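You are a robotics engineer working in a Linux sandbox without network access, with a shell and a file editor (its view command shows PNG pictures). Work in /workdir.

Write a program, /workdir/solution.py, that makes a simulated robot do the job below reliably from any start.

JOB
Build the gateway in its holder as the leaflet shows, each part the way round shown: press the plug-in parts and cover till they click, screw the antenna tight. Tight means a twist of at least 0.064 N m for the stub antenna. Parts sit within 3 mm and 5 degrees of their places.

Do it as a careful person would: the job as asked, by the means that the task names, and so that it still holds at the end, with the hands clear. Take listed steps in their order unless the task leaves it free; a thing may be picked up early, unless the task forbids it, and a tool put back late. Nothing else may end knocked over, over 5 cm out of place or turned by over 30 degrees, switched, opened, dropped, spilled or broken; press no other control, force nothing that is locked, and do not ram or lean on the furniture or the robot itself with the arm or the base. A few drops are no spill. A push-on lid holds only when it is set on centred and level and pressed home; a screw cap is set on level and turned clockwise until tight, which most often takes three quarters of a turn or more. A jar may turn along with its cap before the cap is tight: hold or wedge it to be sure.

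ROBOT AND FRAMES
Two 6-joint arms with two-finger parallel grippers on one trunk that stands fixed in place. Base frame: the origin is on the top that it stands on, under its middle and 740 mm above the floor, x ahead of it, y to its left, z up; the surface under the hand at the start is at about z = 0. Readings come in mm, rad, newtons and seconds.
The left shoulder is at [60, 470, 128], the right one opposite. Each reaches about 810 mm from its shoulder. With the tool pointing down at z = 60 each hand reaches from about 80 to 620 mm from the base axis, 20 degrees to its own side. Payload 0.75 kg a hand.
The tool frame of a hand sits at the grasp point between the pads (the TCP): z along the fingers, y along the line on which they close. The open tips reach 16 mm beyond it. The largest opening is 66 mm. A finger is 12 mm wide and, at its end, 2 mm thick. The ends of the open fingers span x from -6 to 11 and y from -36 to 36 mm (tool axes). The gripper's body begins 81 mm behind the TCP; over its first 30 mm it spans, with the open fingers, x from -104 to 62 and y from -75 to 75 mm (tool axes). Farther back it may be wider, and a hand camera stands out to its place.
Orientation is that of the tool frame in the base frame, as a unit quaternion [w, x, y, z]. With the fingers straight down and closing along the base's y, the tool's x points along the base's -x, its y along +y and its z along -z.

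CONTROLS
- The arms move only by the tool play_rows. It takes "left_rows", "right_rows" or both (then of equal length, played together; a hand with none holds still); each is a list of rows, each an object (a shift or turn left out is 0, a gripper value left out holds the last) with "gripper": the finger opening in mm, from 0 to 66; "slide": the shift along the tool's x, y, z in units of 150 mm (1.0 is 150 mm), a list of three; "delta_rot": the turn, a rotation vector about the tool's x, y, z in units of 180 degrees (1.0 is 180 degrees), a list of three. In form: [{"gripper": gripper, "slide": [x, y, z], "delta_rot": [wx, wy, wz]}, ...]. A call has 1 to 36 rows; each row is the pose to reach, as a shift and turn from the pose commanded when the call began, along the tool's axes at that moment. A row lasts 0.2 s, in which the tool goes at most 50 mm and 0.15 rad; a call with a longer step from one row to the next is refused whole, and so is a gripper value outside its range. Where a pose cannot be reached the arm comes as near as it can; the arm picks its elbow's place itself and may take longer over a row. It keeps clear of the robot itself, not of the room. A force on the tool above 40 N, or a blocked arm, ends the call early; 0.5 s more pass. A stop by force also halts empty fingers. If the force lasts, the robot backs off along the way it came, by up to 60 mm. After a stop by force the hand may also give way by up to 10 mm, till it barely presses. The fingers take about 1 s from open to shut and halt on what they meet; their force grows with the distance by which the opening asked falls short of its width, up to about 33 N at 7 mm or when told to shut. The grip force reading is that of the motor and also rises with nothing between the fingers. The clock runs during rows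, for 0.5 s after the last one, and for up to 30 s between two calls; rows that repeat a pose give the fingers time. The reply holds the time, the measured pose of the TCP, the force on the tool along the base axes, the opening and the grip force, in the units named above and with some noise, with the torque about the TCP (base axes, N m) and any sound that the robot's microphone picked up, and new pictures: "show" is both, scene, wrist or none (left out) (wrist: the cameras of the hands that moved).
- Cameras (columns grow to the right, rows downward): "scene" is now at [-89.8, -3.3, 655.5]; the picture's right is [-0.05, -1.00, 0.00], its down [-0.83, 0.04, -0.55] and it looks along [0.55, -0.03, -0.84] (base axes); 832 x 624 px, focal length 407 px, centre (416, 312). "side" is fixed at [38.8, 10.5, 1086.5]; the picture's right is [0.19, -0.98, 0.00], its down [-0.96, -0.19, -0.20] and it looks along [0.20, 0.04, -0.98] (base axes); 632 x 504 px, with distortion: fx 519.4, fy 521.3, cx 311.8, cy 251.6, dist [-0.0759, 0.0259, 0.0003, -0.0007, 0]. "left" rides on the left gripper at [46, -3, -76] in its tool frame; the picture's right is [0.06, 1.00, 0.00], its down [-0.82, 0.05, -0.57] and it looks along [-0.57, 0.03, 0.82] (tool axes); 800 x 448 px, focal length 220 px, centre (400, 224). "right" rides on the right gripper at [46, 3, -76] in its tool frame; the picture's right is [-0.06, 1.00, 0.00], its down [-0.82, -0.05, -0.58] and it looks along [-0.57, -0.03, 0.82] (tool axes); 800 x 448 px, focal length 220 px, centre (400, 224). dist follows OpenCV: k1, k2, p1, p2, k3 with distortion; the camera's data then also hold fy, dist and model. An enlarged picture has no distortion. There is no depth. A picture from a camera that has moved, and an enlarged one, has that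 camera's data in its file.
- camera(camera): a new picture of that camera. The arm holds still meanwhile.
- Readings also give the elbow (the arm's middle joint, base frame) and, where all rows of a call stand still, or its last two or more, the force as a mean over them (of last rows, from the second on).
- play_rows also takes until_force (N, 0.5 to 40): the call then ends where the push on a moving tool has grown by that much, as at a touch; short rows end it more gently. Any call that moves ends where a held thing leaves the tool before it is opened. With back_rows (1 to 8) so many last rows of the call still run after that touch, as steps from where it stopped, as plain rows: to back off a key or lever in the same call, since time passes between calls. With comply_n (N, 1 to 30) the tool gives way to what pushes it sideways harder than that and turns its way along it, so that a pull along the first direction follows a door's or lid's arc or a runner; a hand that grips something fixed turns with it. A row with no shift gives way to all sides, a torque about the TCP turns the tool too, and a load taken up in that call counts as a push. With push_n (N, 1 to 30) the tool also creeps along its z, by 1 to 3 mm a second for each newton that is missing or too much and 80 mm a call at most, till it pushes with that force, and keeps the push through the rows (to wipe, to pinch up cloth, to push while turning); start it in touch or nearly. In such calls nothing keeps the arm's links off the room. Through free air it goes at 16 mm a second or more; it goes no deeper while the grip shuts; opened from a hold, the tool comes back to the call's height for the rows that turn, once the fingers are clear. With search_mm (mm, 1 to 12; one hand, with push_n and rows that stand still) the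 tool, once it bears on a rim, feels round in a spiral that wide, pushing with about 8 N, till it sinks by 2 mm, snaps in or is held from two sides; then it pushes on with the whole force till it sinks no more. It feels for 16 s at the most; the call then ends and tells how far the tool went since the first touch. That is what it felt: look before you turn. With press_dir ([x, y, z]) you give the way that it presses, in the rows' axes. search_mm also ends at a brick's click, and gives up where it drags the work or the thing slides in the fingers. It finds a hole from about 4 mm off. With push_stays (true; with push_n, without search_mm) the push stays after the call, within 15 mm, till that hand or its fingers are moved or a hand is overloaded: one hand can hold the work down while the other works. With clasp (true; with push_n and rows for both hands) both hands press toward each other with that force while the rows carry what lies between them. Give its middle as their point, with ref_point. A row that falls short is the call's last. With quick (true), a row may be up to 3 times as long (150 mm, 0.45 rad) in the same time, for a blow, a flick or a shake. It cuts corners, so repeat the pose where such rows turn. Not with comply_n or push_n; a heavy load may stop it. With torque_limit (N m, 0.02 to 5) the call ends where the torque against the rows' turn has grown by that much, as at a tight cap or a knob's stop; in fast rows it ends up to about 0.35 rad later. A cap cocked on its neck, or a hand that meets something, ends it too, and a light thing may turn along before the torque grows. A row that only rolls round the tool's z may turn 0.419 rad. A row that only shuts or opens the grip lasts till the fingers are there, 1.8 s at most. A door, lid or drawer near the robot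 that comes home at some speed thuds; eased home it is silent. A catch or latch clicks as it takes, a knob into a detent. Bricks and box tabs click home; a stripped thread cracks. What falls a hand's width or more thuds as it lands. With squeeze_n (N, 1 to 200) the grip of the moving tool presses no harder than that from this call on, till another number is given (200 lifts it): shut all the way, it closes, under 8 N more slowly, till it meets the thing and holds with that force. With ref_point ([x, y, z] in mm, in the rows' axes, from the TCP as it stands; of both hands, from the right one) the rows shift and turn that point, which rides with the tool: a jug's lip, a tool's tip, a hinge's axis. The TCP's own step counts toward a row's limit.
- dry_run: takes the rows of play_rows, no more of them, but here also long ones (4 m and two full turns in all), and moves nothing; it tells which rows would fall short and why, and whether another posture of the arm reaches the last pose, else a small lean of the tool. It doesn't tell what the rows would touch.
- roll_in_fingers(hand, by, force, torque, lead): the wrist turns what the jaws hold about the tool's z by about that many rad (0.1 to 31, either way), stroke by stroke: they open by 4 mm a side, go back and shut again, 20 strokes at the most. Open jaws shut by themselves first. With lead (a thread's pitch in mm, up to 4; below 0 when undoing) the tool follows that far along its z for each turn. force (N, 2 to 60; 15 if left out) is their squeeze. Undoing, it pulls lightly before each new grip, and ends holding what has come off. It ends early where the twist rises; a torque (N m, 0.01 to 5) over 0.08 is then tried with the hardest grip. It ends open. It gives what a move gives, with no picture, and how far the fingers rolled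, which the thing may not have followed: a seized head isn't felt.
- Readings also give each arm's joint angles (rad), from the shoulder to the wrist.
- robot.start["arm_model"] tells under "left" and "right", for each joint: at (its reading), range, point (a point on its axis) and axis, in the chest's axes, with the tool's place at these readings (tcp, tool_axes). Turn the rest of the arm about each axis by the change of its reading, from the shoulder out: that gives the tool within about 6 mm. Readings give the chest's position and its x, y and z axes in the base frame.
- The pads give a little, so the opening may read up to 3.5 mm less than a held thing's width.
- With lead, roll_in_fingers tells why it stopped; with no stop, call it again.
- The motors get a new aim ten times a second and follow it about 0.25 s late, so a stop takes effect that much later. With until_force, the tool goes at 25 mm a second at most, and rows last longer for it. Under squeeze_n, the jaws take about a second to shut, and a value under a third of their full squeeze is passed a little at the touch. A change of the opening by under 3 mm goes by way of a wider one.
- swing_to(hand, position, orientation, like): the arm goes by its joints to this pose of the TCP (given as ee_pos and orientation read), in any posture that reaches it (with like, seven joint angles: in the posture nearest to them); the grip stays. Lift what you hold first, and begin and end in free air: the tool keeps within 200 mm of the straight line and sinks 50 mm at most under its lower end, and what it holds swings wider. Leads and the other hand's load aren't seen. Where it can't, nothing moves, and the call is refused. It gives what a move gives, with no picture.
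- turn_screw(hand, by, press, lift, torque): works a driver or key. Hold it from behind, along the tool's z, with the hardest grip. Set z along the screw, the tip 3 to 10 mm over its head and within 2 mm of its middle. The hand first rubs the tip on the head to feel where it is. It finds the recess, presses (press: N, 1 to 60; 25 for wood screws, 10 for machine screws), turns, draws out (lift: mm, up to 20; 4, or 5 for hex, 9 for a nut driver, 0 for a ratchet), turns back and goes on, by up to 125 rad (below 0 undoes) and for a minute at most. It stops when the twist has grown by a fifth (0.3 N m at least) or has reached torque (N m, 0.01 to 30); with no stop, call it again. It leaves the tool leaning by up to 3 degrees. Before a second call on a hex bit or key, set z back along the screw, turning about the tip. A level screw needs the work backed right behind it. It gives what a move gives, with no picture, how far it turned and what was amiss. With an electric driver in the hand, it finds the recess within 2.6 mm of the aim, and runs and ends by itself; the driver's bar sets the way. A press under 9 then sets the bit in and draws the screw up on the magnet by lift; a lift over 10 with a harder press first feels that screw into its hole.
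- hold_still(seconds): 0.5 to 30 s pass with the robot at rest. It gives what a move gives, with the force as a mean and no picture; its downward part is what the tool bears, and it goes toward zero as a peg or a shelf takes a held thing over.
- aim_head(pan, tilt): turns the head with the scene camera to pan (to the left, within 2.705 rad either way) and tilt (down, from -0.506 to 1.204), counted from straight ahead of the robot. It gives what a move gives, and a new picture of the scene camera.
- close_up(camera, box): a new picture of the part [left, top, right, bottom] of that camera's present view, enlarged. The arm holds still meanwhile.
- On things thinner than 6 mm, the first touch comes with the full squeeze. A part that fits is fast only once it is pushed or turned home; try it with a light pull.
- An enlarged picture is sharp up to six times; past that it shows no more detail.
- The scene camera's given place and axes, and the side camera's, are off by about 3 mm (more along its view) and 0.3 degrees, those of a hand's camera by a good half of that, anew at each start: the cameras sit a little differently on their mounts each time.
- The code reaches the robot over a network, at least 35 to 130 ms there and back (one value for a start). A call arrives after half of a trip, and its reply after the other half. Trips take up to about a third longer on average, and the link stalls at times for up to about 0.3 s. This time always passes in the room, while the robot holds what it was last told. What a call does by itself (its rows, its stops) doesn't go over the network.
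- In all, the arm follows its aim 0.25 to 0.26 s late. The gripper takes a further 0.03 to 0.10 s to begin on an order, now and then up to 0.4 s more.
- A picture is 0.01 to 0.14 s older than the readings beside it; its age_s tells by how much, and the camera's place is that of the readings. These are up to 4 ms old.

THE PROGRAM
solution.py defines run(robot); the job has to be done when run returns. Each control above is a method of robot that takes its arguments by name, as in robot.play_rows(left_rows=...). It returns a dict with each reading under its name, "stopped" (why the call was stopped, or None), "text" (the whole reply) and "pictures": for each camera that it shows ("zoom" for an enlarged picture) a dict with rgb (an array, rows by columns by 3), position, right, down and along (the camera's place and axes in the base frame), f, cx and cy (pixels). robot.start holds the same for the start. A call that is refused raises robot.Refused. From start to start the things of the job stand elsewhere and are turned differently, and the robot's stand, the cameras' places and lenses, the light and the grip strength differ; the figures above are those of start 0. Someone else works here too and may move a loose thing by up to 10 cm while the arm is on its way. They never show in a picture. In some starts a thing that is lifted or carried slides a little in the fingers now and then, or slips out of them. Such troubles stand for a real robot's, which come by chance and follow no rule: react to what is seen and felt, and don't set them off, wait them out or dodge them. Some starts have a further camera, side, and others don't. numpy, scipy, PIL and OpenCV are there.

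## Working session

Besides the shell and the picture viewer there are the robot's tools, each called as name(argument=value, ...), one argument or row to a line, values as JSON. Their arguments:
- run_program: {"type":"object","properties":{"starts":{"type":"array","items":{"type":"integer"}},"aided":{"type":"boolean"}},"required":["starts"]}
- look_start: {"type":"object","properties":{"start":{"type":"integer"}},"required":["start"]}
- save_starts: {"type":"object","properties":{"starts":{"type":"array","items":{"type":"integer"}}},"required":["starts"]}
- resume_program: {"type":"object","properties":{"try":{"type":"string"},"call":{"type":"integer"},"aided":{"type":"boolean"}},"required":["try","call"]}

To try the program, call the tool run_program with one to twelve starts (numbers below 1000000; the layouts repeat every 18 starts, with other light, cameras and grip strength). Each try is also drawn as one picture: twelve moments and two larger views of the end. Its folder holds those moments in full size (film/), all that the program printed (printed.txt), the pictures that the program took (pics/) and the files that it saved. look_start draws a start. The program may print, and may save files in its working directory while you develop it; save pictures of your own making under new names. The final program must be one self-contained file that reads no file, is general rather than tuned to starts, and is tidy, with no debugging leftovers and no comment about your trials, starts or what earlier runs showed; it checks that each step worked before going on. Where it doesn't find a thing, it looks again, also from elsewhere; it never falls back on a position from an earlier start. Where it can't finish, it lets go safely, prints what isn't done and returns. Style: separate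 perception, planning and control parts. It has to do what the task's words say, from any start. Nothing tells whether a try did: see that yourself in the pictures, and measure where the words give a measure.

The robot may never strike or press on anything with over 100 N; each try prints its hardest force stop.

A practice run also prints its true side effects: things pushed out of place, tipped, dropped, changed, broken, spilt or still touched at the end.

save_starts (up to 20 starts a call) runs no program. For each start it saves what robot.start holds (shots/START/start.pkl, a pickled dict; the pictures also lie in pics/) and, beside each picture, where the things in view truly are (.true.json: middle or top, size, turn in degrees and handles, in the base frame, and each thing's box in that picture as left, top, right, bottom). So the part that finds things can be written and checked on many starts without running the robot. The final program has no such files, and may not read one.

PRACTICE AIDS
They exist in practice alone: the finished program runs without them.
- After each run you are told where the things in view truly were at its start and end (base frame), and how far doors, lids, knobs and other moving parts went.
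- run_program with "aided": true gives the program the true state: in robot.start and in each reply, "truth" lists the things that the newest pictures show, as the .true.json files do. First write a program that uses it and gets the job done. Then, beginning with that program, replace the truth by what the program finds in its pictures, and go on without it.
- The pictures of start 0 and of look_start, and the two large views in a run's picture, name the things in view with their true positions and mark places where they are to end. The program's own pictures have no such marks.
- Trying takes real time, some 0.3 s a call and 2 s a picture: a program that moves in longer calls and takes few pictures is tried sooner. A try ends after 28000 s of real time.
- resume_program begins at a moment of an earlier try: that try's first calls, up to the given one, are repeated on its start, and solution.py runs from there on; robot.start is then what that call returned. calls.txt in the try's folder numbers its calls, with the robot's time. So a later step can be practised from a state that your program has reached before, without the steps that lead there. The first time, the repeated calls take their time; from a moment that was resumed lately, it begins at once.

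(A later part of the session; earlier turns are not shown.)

```bash
cd /workdir; grep -v "stops so far" runs/031_start1/printed.txt | cut -c1-190 | tail -n +231 | head -260
```

```text
1059.2 SURVEY main bo [196 344 16] | input m [238 -197 11] | radio m [486 -157 7] | relay [245 -314 10] | relay [161 39 5] | backup  [500 -48 9] | cover [482 358 19] | signal  [462 -47 14] |
1059.2 STATE 754
1059.2 plan main board [196 344 0] left w28 open44 tilt0 seat cost 0.0 0.1s
1070.7  lying o083 [-3.5 -0.5 -5.8] turn 0 lean 0.3 low -6.1
1070.7 plan main board [193 343 -6] left w28 open44 tilt0 seat cost 0.1 0.1s
1074.5  settle x2 [0.7 1.3 -0.1][0.3 -0.3 0.2]
1074.5  again o084 0.78 [-0.3 0.6 1.5][0.1 -0.2 0.0] 
1077.6  settle x2 [-0.4 -0.1 -0.4][-0.1 0.1 0.0]
1081.5  gripped off by [-0.9 0.0 -0.1] gap 27.0
1087.9  held o085 0.75 [0.9 -0.0 -1.1][-0.5 -0.3 -0.0] gap 27.0 TRUE-est [2.2 -0.7 -2.5] yaw -90.0 tilt 0 foot 68.0
1087.9  fixed o086 0.76 n205 [4.8 1.7 -3.5][0.1 0.1 0.1] doubt [3.12 0.46]
1101.4  settle x7 [-0.5 -0.9 3.6][-0.4 -0.2 0.1]
1101.4  held o087 0.76 [0.0 -0.1 -0.2][0.5 0.3 -0.1] gap 27.0 TRUE-est [7.6 5.2 -7.6] yaw -90.0 tilt 0 foot 23.0
1101.4  fixed o088 0.82 n65 [0.9 0.5 -6.0][-0.9 -0.0 0.0] doubt [1.96 0.69]
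1111.6  settle x7 [-0.6 -2.1 6.8][-0.7 -0.3 0.0]
1119.6  rub [1.9 0.1 16.6][-0.6 -0.7 -0.1] F [6.0 -9.7 3.8] -
1133.3  settle x7 [-1.2 -0.8 4.9][-0.3 -0.1 -0.1]
1133.3  held o089 0.72 [0.7 0.6 -1.8][-2.5 2.3 -0.5] gap 27.4 TRUE-est [7.9 5.4 -11.3] yaw -89.0 tilt 3 foot 17.0
1133.3  fixed o090 0.86 n69 [0.9 -0.2 -1.7][0.3 -0.0 -0.3] doubt [1.99 0.68]
1143.7  settle x7 [3.1 -1.8 7.1][-0.8 -0.3 0.2]
1151.7  rub [3.0 -1.5 17.6][-0.8 -0.9 -0.1] F [4.6 -10.0 4.1] -
1165.8  settle x7 [0.1 -1.1 4.1][-0.3 -0.3 -0.1]
1165.8  held o091 0.73 [0.7 0.0 -4.6][-1.8 2.1 -0.0] gap 27.7 TRUE-est [8.8 5.5 -13.6] yaw -90.0 tilt 3 foot 18.0
1165.8  fixed o092 0.91 n66 [-1.3 0.0 1.4][-0.1 0.1 0.1] doubt [2.00 0.69]
1176.3  settle x7 [2.7 -1.6 9.0][-0.9 -0.9 0.1]
1184.4  rub [3.4 -0.9 19.8][-0.8 -0.8 0.1] F [6.4 -9.0 3.4] -
Setback with the main board: it does not go into its seat
1197.9  held o093 0.73 [0.2 -0.3 -0.1][2.0 2.2 -0.0] gap 27.2 TRUE-est [5.4 3.6 1.5] yaw -51.0 tilt 3 foot 15.0
1202.9  touch [0.6 0.9 6.4][-0.1 -0.2 0.1] F [-6.1 8.8 37.5]
1213.4 SURVEY main bo [202 352 16] | input m [238 -197 11] | radio m [486 -157 7] | relay [245 -314 10] | relay [161 39 5] | backup  [500 -48 9] | cover [482 358 19] | signal  [462 -47 14] |
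1213.4 STATE 859
1213.4 plan main board [202 353 0] left w28 open44 tilt0 seat cost 0.1 0.1s
1224.5  lying o094 [-4.2 -2.8 2.0] turn 0 lean 0.3 low 1.6
1224.5 plan main board [198 350 2] left w28 open44 tilt0 seat cost 0.1 0.2s
1228.1  settle x2 [-0.8 1.7 -2.4][0.6 0.3 -0.2]
1228.1  again o095 0.77 [0.6 -0.5 0.7][0.2 -0.2 -0.1] 
1232.5  settle x3 [0.5 -0.2 0.0][0.0 0.1 -0.1]
1236.6  gripped off by [0.0 0.0 -1.2] gap 27.0
1243.1  held o096 0.74 [-0.4 -0.1 -0.6][-0.1 -0.1 0.1] gap 27.0 TRUE-est [7.0 0.9 -11.7] yaw -90.0 tilt 1 foot 55.0
1243.1  fixed o097 0.64 n184 [13.4 10.7 -28.4][-0.2 -5.9 -0.6] doubt [1.46 1.19]
1253.3   text: stopped in row 4 (left hand): the force on the tool passed its limit at 40 N (the readings are from after the stop); the commanded pose is now the measured one
Setback with the main board: the left arm was stopped: stopped in row 4 (left hand): the force on the tool passed its limit at 40 N (the readings are from after the stop); the commanded pose
1263.5  held o098 0.73 [0.9 -0.5 -5.4][3.5 4.6 -0.4] gap 27.6 TRUE-est [-2.1 23.3 -22.3] yaw -55.0 tilt 3 foot 3.0
1263.5   text: left hand out of reach, approached as far as the arm can: row 4 (row 4: the arm would meet the robot's body; short by 5.0 mm and 0.017 rad)
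Setback while clearing the hands: the left arm was stopped: out of reach
1271.2  held o099 0.72 [0.3 0.4 -0.3][-2.3 1.4 0.2] gap 27.2 TRUE-est [-5.1 20.5 -25.6] yaw -56.0 tilt 6 foot 0.0
1271.2   text: left hand out of reach, approached as far as the arm can: row 2 (row 2: the arm would meet the robot's body; short by 6.0 mm and 0.017 rad)
Setback while clearing the hands: the left arm was stopped: out of reach
1278.3  held o100 0.73 [0.2 0.1 -0.1][-0.4 1.2 -0.3] gap 27.2 TRUE-est [-3.8 22.8 -26.4] yaw -55.0 tilt 4 foot 0.0
1278.3   text: left hand out of reach, approached as far as the arm can: row 1 (row 1: the arm would meet the robot's body; short by 3.0 mm and 0.0 rad)
Setback while clearing the hands: the left arm was stopped: out of reach
1284.9 SURVEY main bo [195 373 16] | input m [238 -197 11] | radio m [486 -157 7] | relay [245 -314 10] | relay [161 39 5] | backup  [500 -48 9] | cover [482 358 19] | signal  [462 -47 14] |
1284.9 STATE 912
1284.9 plan main board [195 373 0] left w28 open44 tilt10 seat cost 0.7 0.1s
1296.4  lying o101 [-1.2 -25.6 33.7] turn 6 lean 4.7 low 28.7
1296.4 plan main board [192 347 34] left w28 open44 tilt10 seat cost 0.8 0.1s
1298.5  lying o102 [-8.2 -1.2 4.0] turn 2 lean 5.5 low 31.9
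1298.5 plan main board [184 346 38] left w28 open44 tilt10 seat cost 0.4 0.2s
1300.8  settle x1 [-0.3 -0.6 -0.7][-0.4 0.2 0.5]
1300.8  again o103 0.74 [6.3 -0.7 -3.3][0.3 -0.5 0.5] TRUE-est [5.3 26.3 -29.6] yaw -55.0 tilt 0 foot 0.0
1303.8  settle x2 [-0.2 0.1 0.5][0.3 0.2 -0.1]
1307.9  gripped off by [-0.4 0.0 -0.6] gap 27.2
1314.4  held o104 0.77 [-5.2 -0.0 1.4][0.2 -3.4 -0.6] gap 27.0 TRUE-est [15.9 11.9 -40.1] yaw -92.0 tilt 7 foot 19.0
1314.4  fixed o105 0.79 n204 [-8.0 -14.5 43.2][1.3 6.5 2.9] doubt [0.79 0.27]
1321.6  settle x2 [-0.7 0.7 -1.0][0.1 -0.1 0.2]
1321.6  held o106 0.78 [-0.0 -0.0 0.0][-0.0 0.0 0.0] gap 27.0 TRUE-est [2.9 3.4 1.2] yaw -90.0 tilt 2 foot 26.0
1321.6  fixed o107 0.82 n122 [-1.4 -3.2 -0.3][-0.4 -1.1 -0.1] doubt [0.18 0.29]
1323.6  settle x1 [0.4 -0.0 -1.1][0.3 -0.2 -0.2]
1331.3  fixed o108 0.85 n260 [0.0 -1.5 -0.3][-0.1 -0.7 -0.0] doubt [0.14 0.23]
1331.3  again o109 0.72 [-0.1 -0.4 -0.5][0.2 0.2 0.2] TRUE-est [0.2 0.6 0.9] yaw -90.0 tilt 0 foot 17.0
1331.3 CHECK main board True TRUE-est [0.0 0.1 0.0] yaw -90.0 tilt 0 foot 17.0
1331.3 STATE 940
1331.3 plan input module [238 -198 4] right w22 open28 tilt10 seat cost 0.3 0.3s
1341.5  fixed o110 0.73 n409 [-1.9 -8.8 1.9][2.1 3.5 2.6] doubt [0.29 0.28]
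1345.5  lying o111 LOST
Setback with the input module: it is not where it was
1352.9 SURVEY input m [238 -198 10] | radio m [486 -157 7] | relay [245 -314 10] | relay [161 39 5] | backup  [500 -48 9] | cover [482 358 19] | signal  [462 -47 14] | power t [78 -206 14] |
1352.9 STATE 958
1352.9 plan input module [238 -198 3] right w22 open28 tilt0 seat cost 0.0 0.2s
1363.1  lying o112 [6.7 9.3 7.5] turn 1 lean 0.5 low 10.3
1363.1 plan input module [245 -188 11] right w22 open28 tilt0 seat cost 0.1 0.2s
1366.0  settle x1 [0.3 0.4 0.7][0.2 -0.2 0.3]
1366.0  again o113 0.88 [0.3 -0.2 -1.3][-0.3 -0.0 0.2] 
1369.5  gripped off by [-0.2 0.0 -0.5] gap 21.8
1375.5  held o114 0.85 [-0.3 -0.1 0.7][0.2 -0.3 0.0] gap 21.8 TRUE-est [-0.3 -0.4 1.8] yaw -90.0 tilt 0 foot 49.0
1375.5  fixed o115 0.68 n139 [0.6 -0.7 -1.0][-0.2 0.1 0.1] doubt [0.33 0.51]
1379.5  settle x2 [-0.3 0.1 -1.5][-0.2 0.2 -0.2]
1379.5  held o116 0.75 [0.1 -0.0 -0.2][0.2 0.2 0.1] gap 21.8 TRUE-est [-0.1 -0.9 0.8] yaw -90.0 tilt 0 foot 26.0
1379.5  fixed o117 0.68 n154 [0.0 0.7 0.1][-0.1 -0.2 0.2] doubt [0.20 0.32]
1384.1  settle x3 [0.4 0.1 -0.3][-0.1 -0.0 -0.1]
1384.1   text: heard: snap
1385.7  press 22 [-0.3 0.5 -1.3][-0.0 0.0 -0.2] F [4.1 8.7 8.3] click
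1390.1  fixed o118 0.71 n220 [-1.2 -1.0 -0.5][0.2 0.1 0.1] doubt [0.26 0.41]
1390.1  again o119 0.83 [-0.1 0.3 -1.2][-0.5 0.1 -0.1] TRUE-est [-0.4 -1.3 1.1] yaw -90.0 tilt 0 foot 20.0
1390.1 CHECK input module True TRUE-est [-0.5 -1.0 -0.1] yaw -90.0 tilt 0 foot 20.0
1390.1 STATE 982
1390.1 plan radio module [486 -157 0] right w22 open28 tilt20 seat cost 4.8 0.3s
1394.2  lying o120 [2.4 -4.0 -3.4] turn 1 lean 0.7 low -3.3
1394.2 plan radio module [488 -161 -3] right w22 open28 tilt20 seat cost 5.4 0.2s
1397.2  settle x1 [0.2 -0.8 -3.7][-0.5 0.3 -0.2]
1397.2  again o121 0.74 [1.2 1.4 0.1][0.0 0.7 -0.3] 
1398.8  settle x1 [0.2 -0.4 -2.0][0.1 0.0 0.1]
1402.3  gripped off by [0.8 0.0 1.8] gap 21.8
1412.1  held o122 0.74 [-0.1 -0.1 -0.6][0.1 0.2 -0.2] gap 21.8 TRUE-est [1.4 -0.1 2.5] yaw -90.0 tilt 1 foot 51.0
1412.1  fixed o123 0.75 n239 [-2.5 -1.0 -1.3][-0.0 -0.2 0.4] doubt [0.40 0.40]
1414.9  settle x1 [-1.0 -0.3 -0.7][0.0 0.4 -0.0]
1414.9  held o124 0.68 [-0.0 -0.1 -0.4][0.3 -0.3 0.1] gap 21.8 TRUE-est [-1.4 -2.6 -0.2] yaw -90.0 tilt 0 foot 26.0
1414.9  fixed o125 0.64 n222 [0.8 2.1 1.7][-0.0 -0.2 -0.1] doubt [0.27 0.32]
1417.0  settle x1 [-0.1 -0.5 -0.8][-0.2 0.1 -0.0]
1417.0   text: heard: snap
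1418.6  press 22 [-0.5 0.1 -2.2][0.0 0.1 0.2] F [2.4 2.9 5.7] click
1422.8  fixed o126 0.78 n203 [0.4 0.6 -1.3][-0.2 0.7 0.0] doubt [0.45 0.44]
1422.8  again o127 0.73 [0.1 1.4 -0.8][1.5 -0.1 0.2] TRUE-est [0.4 -1.3 0.7] yaw -90.0 tilt 0 foot 20.0
1422.8 CHECK radio module True TRUE-est [0.5 0.0 -0.1] yaw -90.0 tilt 0 foot 20.0
1422.8 STATE 1004
1422.8 plan relay [245 -314 2] right w13 open29 tilt20 seat cost 2.3 0.4s
1428.0  lying o128 [10.9 7.4 8.3] turn 1 lean 0.3 low 10.1
1428.0 plan relay [256 -307 10] right w13 open29 tilt20 seat cost 2.4 0.4s
1430.4  settle x1 [0.9 1.2 1.4][0.4 -0.3 0.1]
1430.4  again o129 0.78 [0.2 -0.0 -0.0][-1.1 0.2 -0.2] 
1432.0  settle x1 [-0.4 -0.1 0.6][0.2 0.1 -0.2]
1435.8  gripped off by [0.7 0.0 -0.5] gap 11.8
1443.3  held o130 0.68 [-0.5 -0.1 0.4][0.1 1.4 0.1] gap 11.8 TRUE-est [-1.2 -1.3 -0.4] yaw -89.0 tilt 1 foot 46.0
1443.3  fixed o131 0.64 n175 [2.2 1.6 0.6][-0.5 0.6 0.1] doubt [0.44 0.50]
1447.1  settle x2 [-0.6 -0.9 -1.5][-0.1 0.3 0.0]
1447.1  held o132 0.68 [-0.1 -0.1 0.0][0.3 -0.2 0.1] gap 11.8 TRUE-est [0.7 0.9 1.1] yaw -90.0 tilt 3 foot 25.0
1447.1  fixed o133 0.68 n219 [-0.3 -0.5 -0.4][-0.0 -0.4 0.1] doubt [0.30 0.33]
1457.9  settle x7 [1.3 0.9 2.2][0.1 -0.2 -0.1]
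1457.9   text: heard: snap
1459.5  press 22 [0.4 0.7 0.2][0.2 -0.1 0.1] F [0.6 1.0 4.1] click
1463.6  fixed o134 0.64 n234 [1.1 -0.0 0.5][0.2 0.3 -0.0] doubt [0.34 0.41]
1463.6  again o135 0.72 [-0.3 -0.7 0.5][-3.0 -0.1 0.3] TRUE-est [0.3 0.3 -0.5] yaw -90.0 tilt 0 foot 20.0
1463.6 CHECK relay True TRUE-est [0.0 0.0 -0.0] yaw -90.0 tilt 0 foot 20.0
1463.6 STATE 1033
1463.6 plan relay [161 39 -3] left w20 open36 tilt0 seat cost 0.0 0.5s
1474.9  lying o136 [0.2 7.5 -0.8] turn 180 lean 0.5 low -3.5
1474.9 plan relay [161 47 -3] left w20 open36 tilt0 seat cost 0.0 0.5s
1477.8  settle x1 [1.4 -0.6 0.7][-0.2 0.0 0.0]
1477.8  again o137 0.77 [-0.2 -0.2 1.1][0.0 0.1 0.1] 
1479.3  settle x1 [0.2 0.6 -0.1][-0.1 0.1 0.2]
1483.0  gripped off by [0.9 0.0 0.3] gap 18.9
1491.4  held o138 0.63 [-0.8 -0.1 0.1][0.5 0.5 0.0] gap 18.9 TRUE-est [1.3 -1.0 1.6] yaw -90.0 tilt 0 foot 52.0
1491.4  fixed o139 0.58 n152 [-1.2 0.9 -0.7][0.3 -0.3 0.3] doubt [0.50 0.64]
1494.1  settle x1 [-0.2 -1.0 0.3][0.1 0.2 0.1]
1494.1  held o140 0.64 [0.1 0.0 -0.1][-0.1 0.5 -0.1] gap 18.9 TRUE-est [1.2 -0.1 1.3] yaw -90.0 tilt 1 foot 27.0
1494.1  fixed o141 0.55 n162 [-0.2 -0.3 0.3][0.1 -0.1 -0.1] doubt [0.28 0.33]
1497.5  settle x2 [-0.5 0.3 0.2][-0.3 0.0 -0.2]
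1497.5   text: heard: snap
1499.1  press 22 [0.2 1.1 -1.1][0.0 -0.2 -0.3] F [2.4 -2.5 6.5] click
1503.7  fixed o142 0.56 n180 [-0.1 0.8 -0.2][-0.4 0.0 0.0] doubt [0.38 0.45]
1503.7  again o143 0.76 [-0.5 0.3 -1.5][0.4 0.6 -0.2] TRUE-est [0.4 0.7 1.5] yaw -90.0 tilt 0 foot 20.0
1503.7 CHECK relay True TRUE-est [0.0 1.0 -0.0] yaw -90.0 tilt 0 foot 20.0
1503.7 STATE 1057
1503.7 plan backup cell [499 -49 1] right w14 open30 tilt30 seat cost 4.8 0.1s
1514.1  lying o144 [3.9 1.9 -4.6] turn 7 lean 5.5 low -4.2
1514.1 plan backup cell [504 -46 -3] right w14 open30 tilt20 seat cost 6.3 0.1s
1516.7  settle x1 [-1.1 0.3 -1.5][-0.2 0.3 0.1]
1516.7  again o145 0.78 [-2.4 -0.9 3.4][-0.9 4.1 -0.0] 
1525.0  settle x6 [-0.1 0.1 -0.8][-0.1 -0.1 -0.1]
1528.7  gripped off by [-0.4 0.0 0.5] gap 13.3
1537.2  held o146 0.88 [1.0 -0.0 -0.4][0.3 -0.7 -0.7] gap 13.3 TRUE-est [2.2 1.4 0.0] yaw -88.0 tilt 2 foot 56.0
1537.2  fixed o147 0.60 n131 [-2.0 -0.9 -0.7][-0.1 -0.1 0.0] doubt [0.53 0.67]
1539.9  settle x1 [0.4 0.7 1.1][0.1 -0.0 0.0]
1539.9  held o148 0.83 [0.6 0.1 -0.5][-0.4 1.2 -0.4] gap 13.3 TRUE-est [0.5 -0.5 -1.6] yaw -90.0 tilt 2 foot 34.0
1539.9  fixed o149 0.61 n144 [0.1 0.9 0.4][0.1 -0.3 0.2] doubt [0.34 0.41]
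1547.3  settle x5 [0.5 0.1 1.0][0.0 0.0 0.1]
1554.4  rub [-0.3 0.6 3.9][0.3 -0.3 0.3] F [-7.7 -13.5 2.3] -
1561.2  press 22 [0.5 3.5 0.8][1.4 -0.6 0.4] F [-2.4 -5.9 18.2] -
1565.3  settle x1 [0.3 0.1 -1.0][0.1 -0.2 0.2]
1565.3  held o150 0.81 [0.7 0.0 0.1][-0.0 8.2 1.1] gap 13.3 TRUE-est [0.6 0.7 0.1] yaw -90.0 tilt 8 foot 31.0
1565.3  fixed o151 0.46 n109 [-0.7 -1.8 4.5][0.9 0.2 0.1] doubt [0.50 0.54]
Setback with the backup cell: the right arm cannot reach that far
1569.6   text: stopped in row 9 (right hand): the held thing left the tool; the commanded pose is now the measured one
Setback while clearing the hands: the right arm was stopped: stopped in row 9 (right hand): the held thing left the tool; the commanded pose is now the measured one
1580.0 SURVEY backup  [522 66 14] lean91 | cover [482 358 19] | signal  [462 -47 13] | power t [78 -206 14] | stub an [412 -295 32]
1580.0 STATE 1109
1580.0 plan backup cell [529 66 13] left w14 open30 tilt40 seat cost 7.4 0.1s
1588.1  lying o152 [0.8 1.1 -5.3] turn 179 lean 89.3 low -3.4
1588.1 plan backup cell [515 67 8] left w14 open30 tilt120 STAGE[169 171 11] cost 25.2 0.8s
1591.5  lying o153 [-0.2 -2.0 0.9] turn 6 lean 89.8 low -2.4
1591.5 plan backup cell [515 65 9] left w14 open30 tilt120 STAGE[169 171 11] cost 24.1 0.8s
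1595.8  settle x2 [-0.4 -0.1 0.1][-0.3 -0.0 0.2]
1595.8  again o154 0.88 [0.6 -0.3 0.7][0.3 0.0 -1.8] 
1598.7  settle x2 [-0.6 -0.2 -0.2][0.0 -0.0 0.2]
1602.6  gripped off by [-0.4 0.0 1.2] gap 13.3
1609.9  held o155 0.83 [0.9 -0.0 1.6][0.0 -1.4 -0.2] gap 13.3 TRUE-est [-3.8 -6.1 2.1] yaw -83.0 tilt 91 foot 29.0
1618.5  touch [-0.2 -1.5 -1.3][-0.3 -0.6 -0.5] F [-1.8 3.0 14.7]
1622.6 STATE 1133
1622.6 plan backup cell [169 170 10] left w14 open30 tilt40 seat cost 7.2 0.1s
1627.8  lying o156 [-9.2 -8.1 2.3] turn 4 lean 91.4 low 0.9
1627.8 plan backup cell [160 161 13] left w14 open30 tilt40 seat cost 8.0 0.1s
1630.6  settle x1 [-0.5 -0.5 0.1][0.0 -0.2 -0.3]
1630.6  again o157 0.91 [1.2 1.2 0.4][-0.4 0.5 -0.1] 
1632.2  settle x1 [0.2 -0.1 0.8][0.1 -0.3 -0.3]
1635.8  gripped off by [-0.1 0.0 -0.6] gap 13.3
1643.5  held o158 0.76 [0.0 0.1 1.3][0.3 4.2 -0.2] gap 13.3 TRUE-est [2.7 -0.0 5.8] yaw -90.0 tilt 131 foot 58.0
1643.5  fixed o159 0.59 n193 [-2.5 0.3 -2.6][0.7 0.8 0.1] doubt [0.52 0.34]
1646.2  settle x1 [-1.2 0.7 -0.7][-0.1 0.1 -0.1]
1646.2  held o160 0.76 [-0.1 0.0 0.1][-0.2 -0.1 -0.1] gap 13.3 TRUE-est [1.2 -0.2 2.0] yaw -90.0 tilt 132 foot 31.0
1646.2  fixed o161 0.64 n266 [-0.3 -0.1 1.3][-0.4 -0.1 0.1] doubt [0.26 0.22]
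1648.1  settle x1 [-0.4 -0.2 0.5][0.0 0.1 -0.4]
1651.4   text: heard: snap
1652.8  press 22 [0.5 -2.0 -3.4][-0.7 -0.1 -0.0] F [-1.6 4.9 13.0] click
1656.7  fixed o162 0.64 n296 [-0.0 -0.9 -1.7][0.0 0.0 -0.1] doubt [0.33 0.25]
1656.7  again o163 0.81 [0.1 -0.7 -0.3][2.0 0.8 -0.1] TRUE-est [0.8 -1.6 0.1] yaw -90.0 tilt 131 foot 17.0
1656.7 CHECK backup cell True TRUE-est [1.0 -2.6 -0.2] yaw -90.0 tilt 131 foot 17.0
1656.7 STATE 1157
1656.7 plan cover [482 358 0] left w45 open61 tilt0 seat cost 0.0 0.1s
1660.6  lying o164 [-4.3 -5.8 -0.2] turn 1 lean 0.5 low -0.9
1660.6 plan cover [478 353 -0] left w45 open61 tilt0 seat cost 0.1 0.1s
1662.8  settle x1 [-0.7 -0.5 -0.8][0.1 0.0 -0.2]
1662.8  again o165 0.95 [0.6 0.6 0.5][-0.1 -0.1 0.1] 
1664.3  settle x1 [0.1 0.7 -0.5][0.2 0.0 0.2]
1668.8  gripped off by [-0.5 0.0 -0.6] gap 43.9
1674.8  held o166 0.82 [-0.7 -0.0 -0.6][0.1 -0.3 -0.0] gap 43.9 TRUE-est [-1.6 -1.5 0.1] yaw -89.0 tilt 0 foot 71.0
1674.8  fixed o167 0.58 n254 [3.7 -0.1 1.2][0.8 1.3 -0.2] doubt [0.37 0.23]
1680.2  settle x1 [-0.6 -0.9 -0.6][-0.2 -0.1 -0.2]
1680.2  held o168 0.91 [0.0 -0.0 0.1][-0.0 -0.1 0.0] gap 43.9 TRUE-est [2.6 0.9 -0.6] yaw -90.0 tilt 1 foot 26.0
1680.2  fixed o169 0.35 n70 [-1.5 -2.0 1.8][-0.2 -0.0 -0.4] doubt [0.80 0.55]
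1683.5  settle x2 [-0.3 -0.1 0.2][-0.1 0.0 0.0]
1690.6  rub [-0.5 0.0 0.1][0.2 -0.1 -0.1] F [5.4 -8.3 1.6] -
1692.0   text: heard: snap
1693.4  press 30 [-0.9 0.7 -1.1][0.0 -0.1 -0.2] F [-0.7 0.8 15.2] click
1697.9  fixed o170 0.88 n109 [0.3 -0.2 -1.9][-0.6 -0.3 0.0] doubt [0.66 0.66]
1697.9  again o171 0.79 [-0.3 0.4 -1.2][-0.1 -0.5 0.0] TRUE-est [0.3 -0.4 1.4] yaw -90.0 tilt 0 foot 16.0
1697.9 CHECK cover True TRUE-est [0.0 0.0 0.1] yaw -90.0 tilt 0 foot 16.0
1697.9 STATE 1185
1697.9 plan signal terminal [462 -47 1] right w20 open36 tilt30 seat cost 3.8 0.4s
1708.1  lying o172 [13.2 8.7 1.2] turn 178 lean 0.7 low 2.0
1708.1 plan signal terminal [475 -39 2] right w20 open36 tilt30 seat cost 4.3 0.4s
1711.1  settle x1 [0.4 -1.4 0.8][-0.0 -0.1 -0.2]
1711.1  again o173 0.78 [-0.4 -0.1 -1.2][1.3 -2.9 0.1] 
1716.8  settle x4 [-0.1 0.3 0.3][0.1 0.2 0.2]
1720.5  gripped off by [-0.5 0.0 0.7] gap 19.1
1726.6  held o174 0.77 [0.8 -0.1 1.3][0.2 1.1 0.2] gap 19.1 TRUE-est [0.8 -1.3 2.1] yaw 92.0 tilt 4 foot 60.0
1726.6  fixed o175 0.77 n272 [-1.5 0.4 -3.5][0.7 -1.2 -2.1] doubt [0.22 0.22]
1732.5  settle x3 [0.5 0.1 -1.1][0.0 -0.1 0.0]
1732.5  held o176 0.76 [-0.0 -0.1 -0.0][0.1 -0.0 0.0] gap 19.1 TRUE-est [-1.6 -1.1 -1.4] yaw 90.0 tilt 4 foot 29.0
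1732.5  fixed o177 0.79 n363 [0.6 1.1 0.9][0.2 0.1 -0.0] doubt [0.13 0.14]
1734.7  settle x1 [0.2 0.1 0.7][0.0 0.1 -0.1]
1736.7   text: heard: snap
1738.2  press 22 [2.8 1.5 0.1][0.5 -1.0 0.2] F [0.4 2.9 9.1] click
1742.3  fixed o178 0.82 n394 [-0.9 -0.3 0.1][0.1 0.1 0.1] doubt [0.15 0.16]
1742.3  again o179 0.82 [-0.2 0.3 1.2][-0.2 0.5 0.0] TRUE-est [0.1 -0.3 -0.6] yaw 90.0 tilt 0 foot 20.0
1742.3 CHECK signal terminal True TRUE-est [0.0 0.0 0.5] yaw 90.0 tilt 0 foot 20.0
1742.3 STATE 1214
1742.3 plan power terminal [78 -206 2] right w15 open31 tilt10 seat cost 0.5 0.5s
1748.7  lying o180 [6.6 23.1 10.1] turn 10 lean 9.7 low 11.0
1748.7 plan power terminal [86 -181 12] right w15 open31 tilt10 seat cost 1.1 0.5s
1751.5  settle x1 [0.8 1.4 2.0][0.6 -0.1 0.1]
1751.5  again o181 0.49 [0.7 0.1 2.0][-0.6 -5.1 -0.6] TRUE-est [-4.3 -23.2 -13.4] yaw 112.0 tilt 0 foot 0.0
1754.6  settle x2 [0.0 0.2 0.5][-0.1 -0.2 0.1]
1758.1  gripped off by [1.5 0.0 0.0] gap 14.0
1765.8  held o182 0.32 [-1.5 0.9 1.3][-1.8 -5.2 -0.6] gap 14.0 TRUE-est [-0.6 -6.3 -2.8] yaw -91.0 tilt 12 foot 48.0
Setback with the power terminal: it is not seen in the fingers as planned
1774.3  held o183 0.35 [-0.7 0.9 1.7][-1.8 -5.0 -0.6] gap 14.0 TRUE-est [-3.1 -22.8 -15.9] yaw 113.0 tilt 2 foot 26.0
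1781.8  touch [-0.2 2.8 1.6][0.5 0.0 0.3] F [0.0 -2.4 19.3]
1791.5 SURVEY power t [78 -204 14] | stub an [412 -295 32]
1791.5 STATE 1243
1791.5 plan power terminal [78 -204 1] right w15 open31 tilt10 seat cost 0.5 0.5s
```

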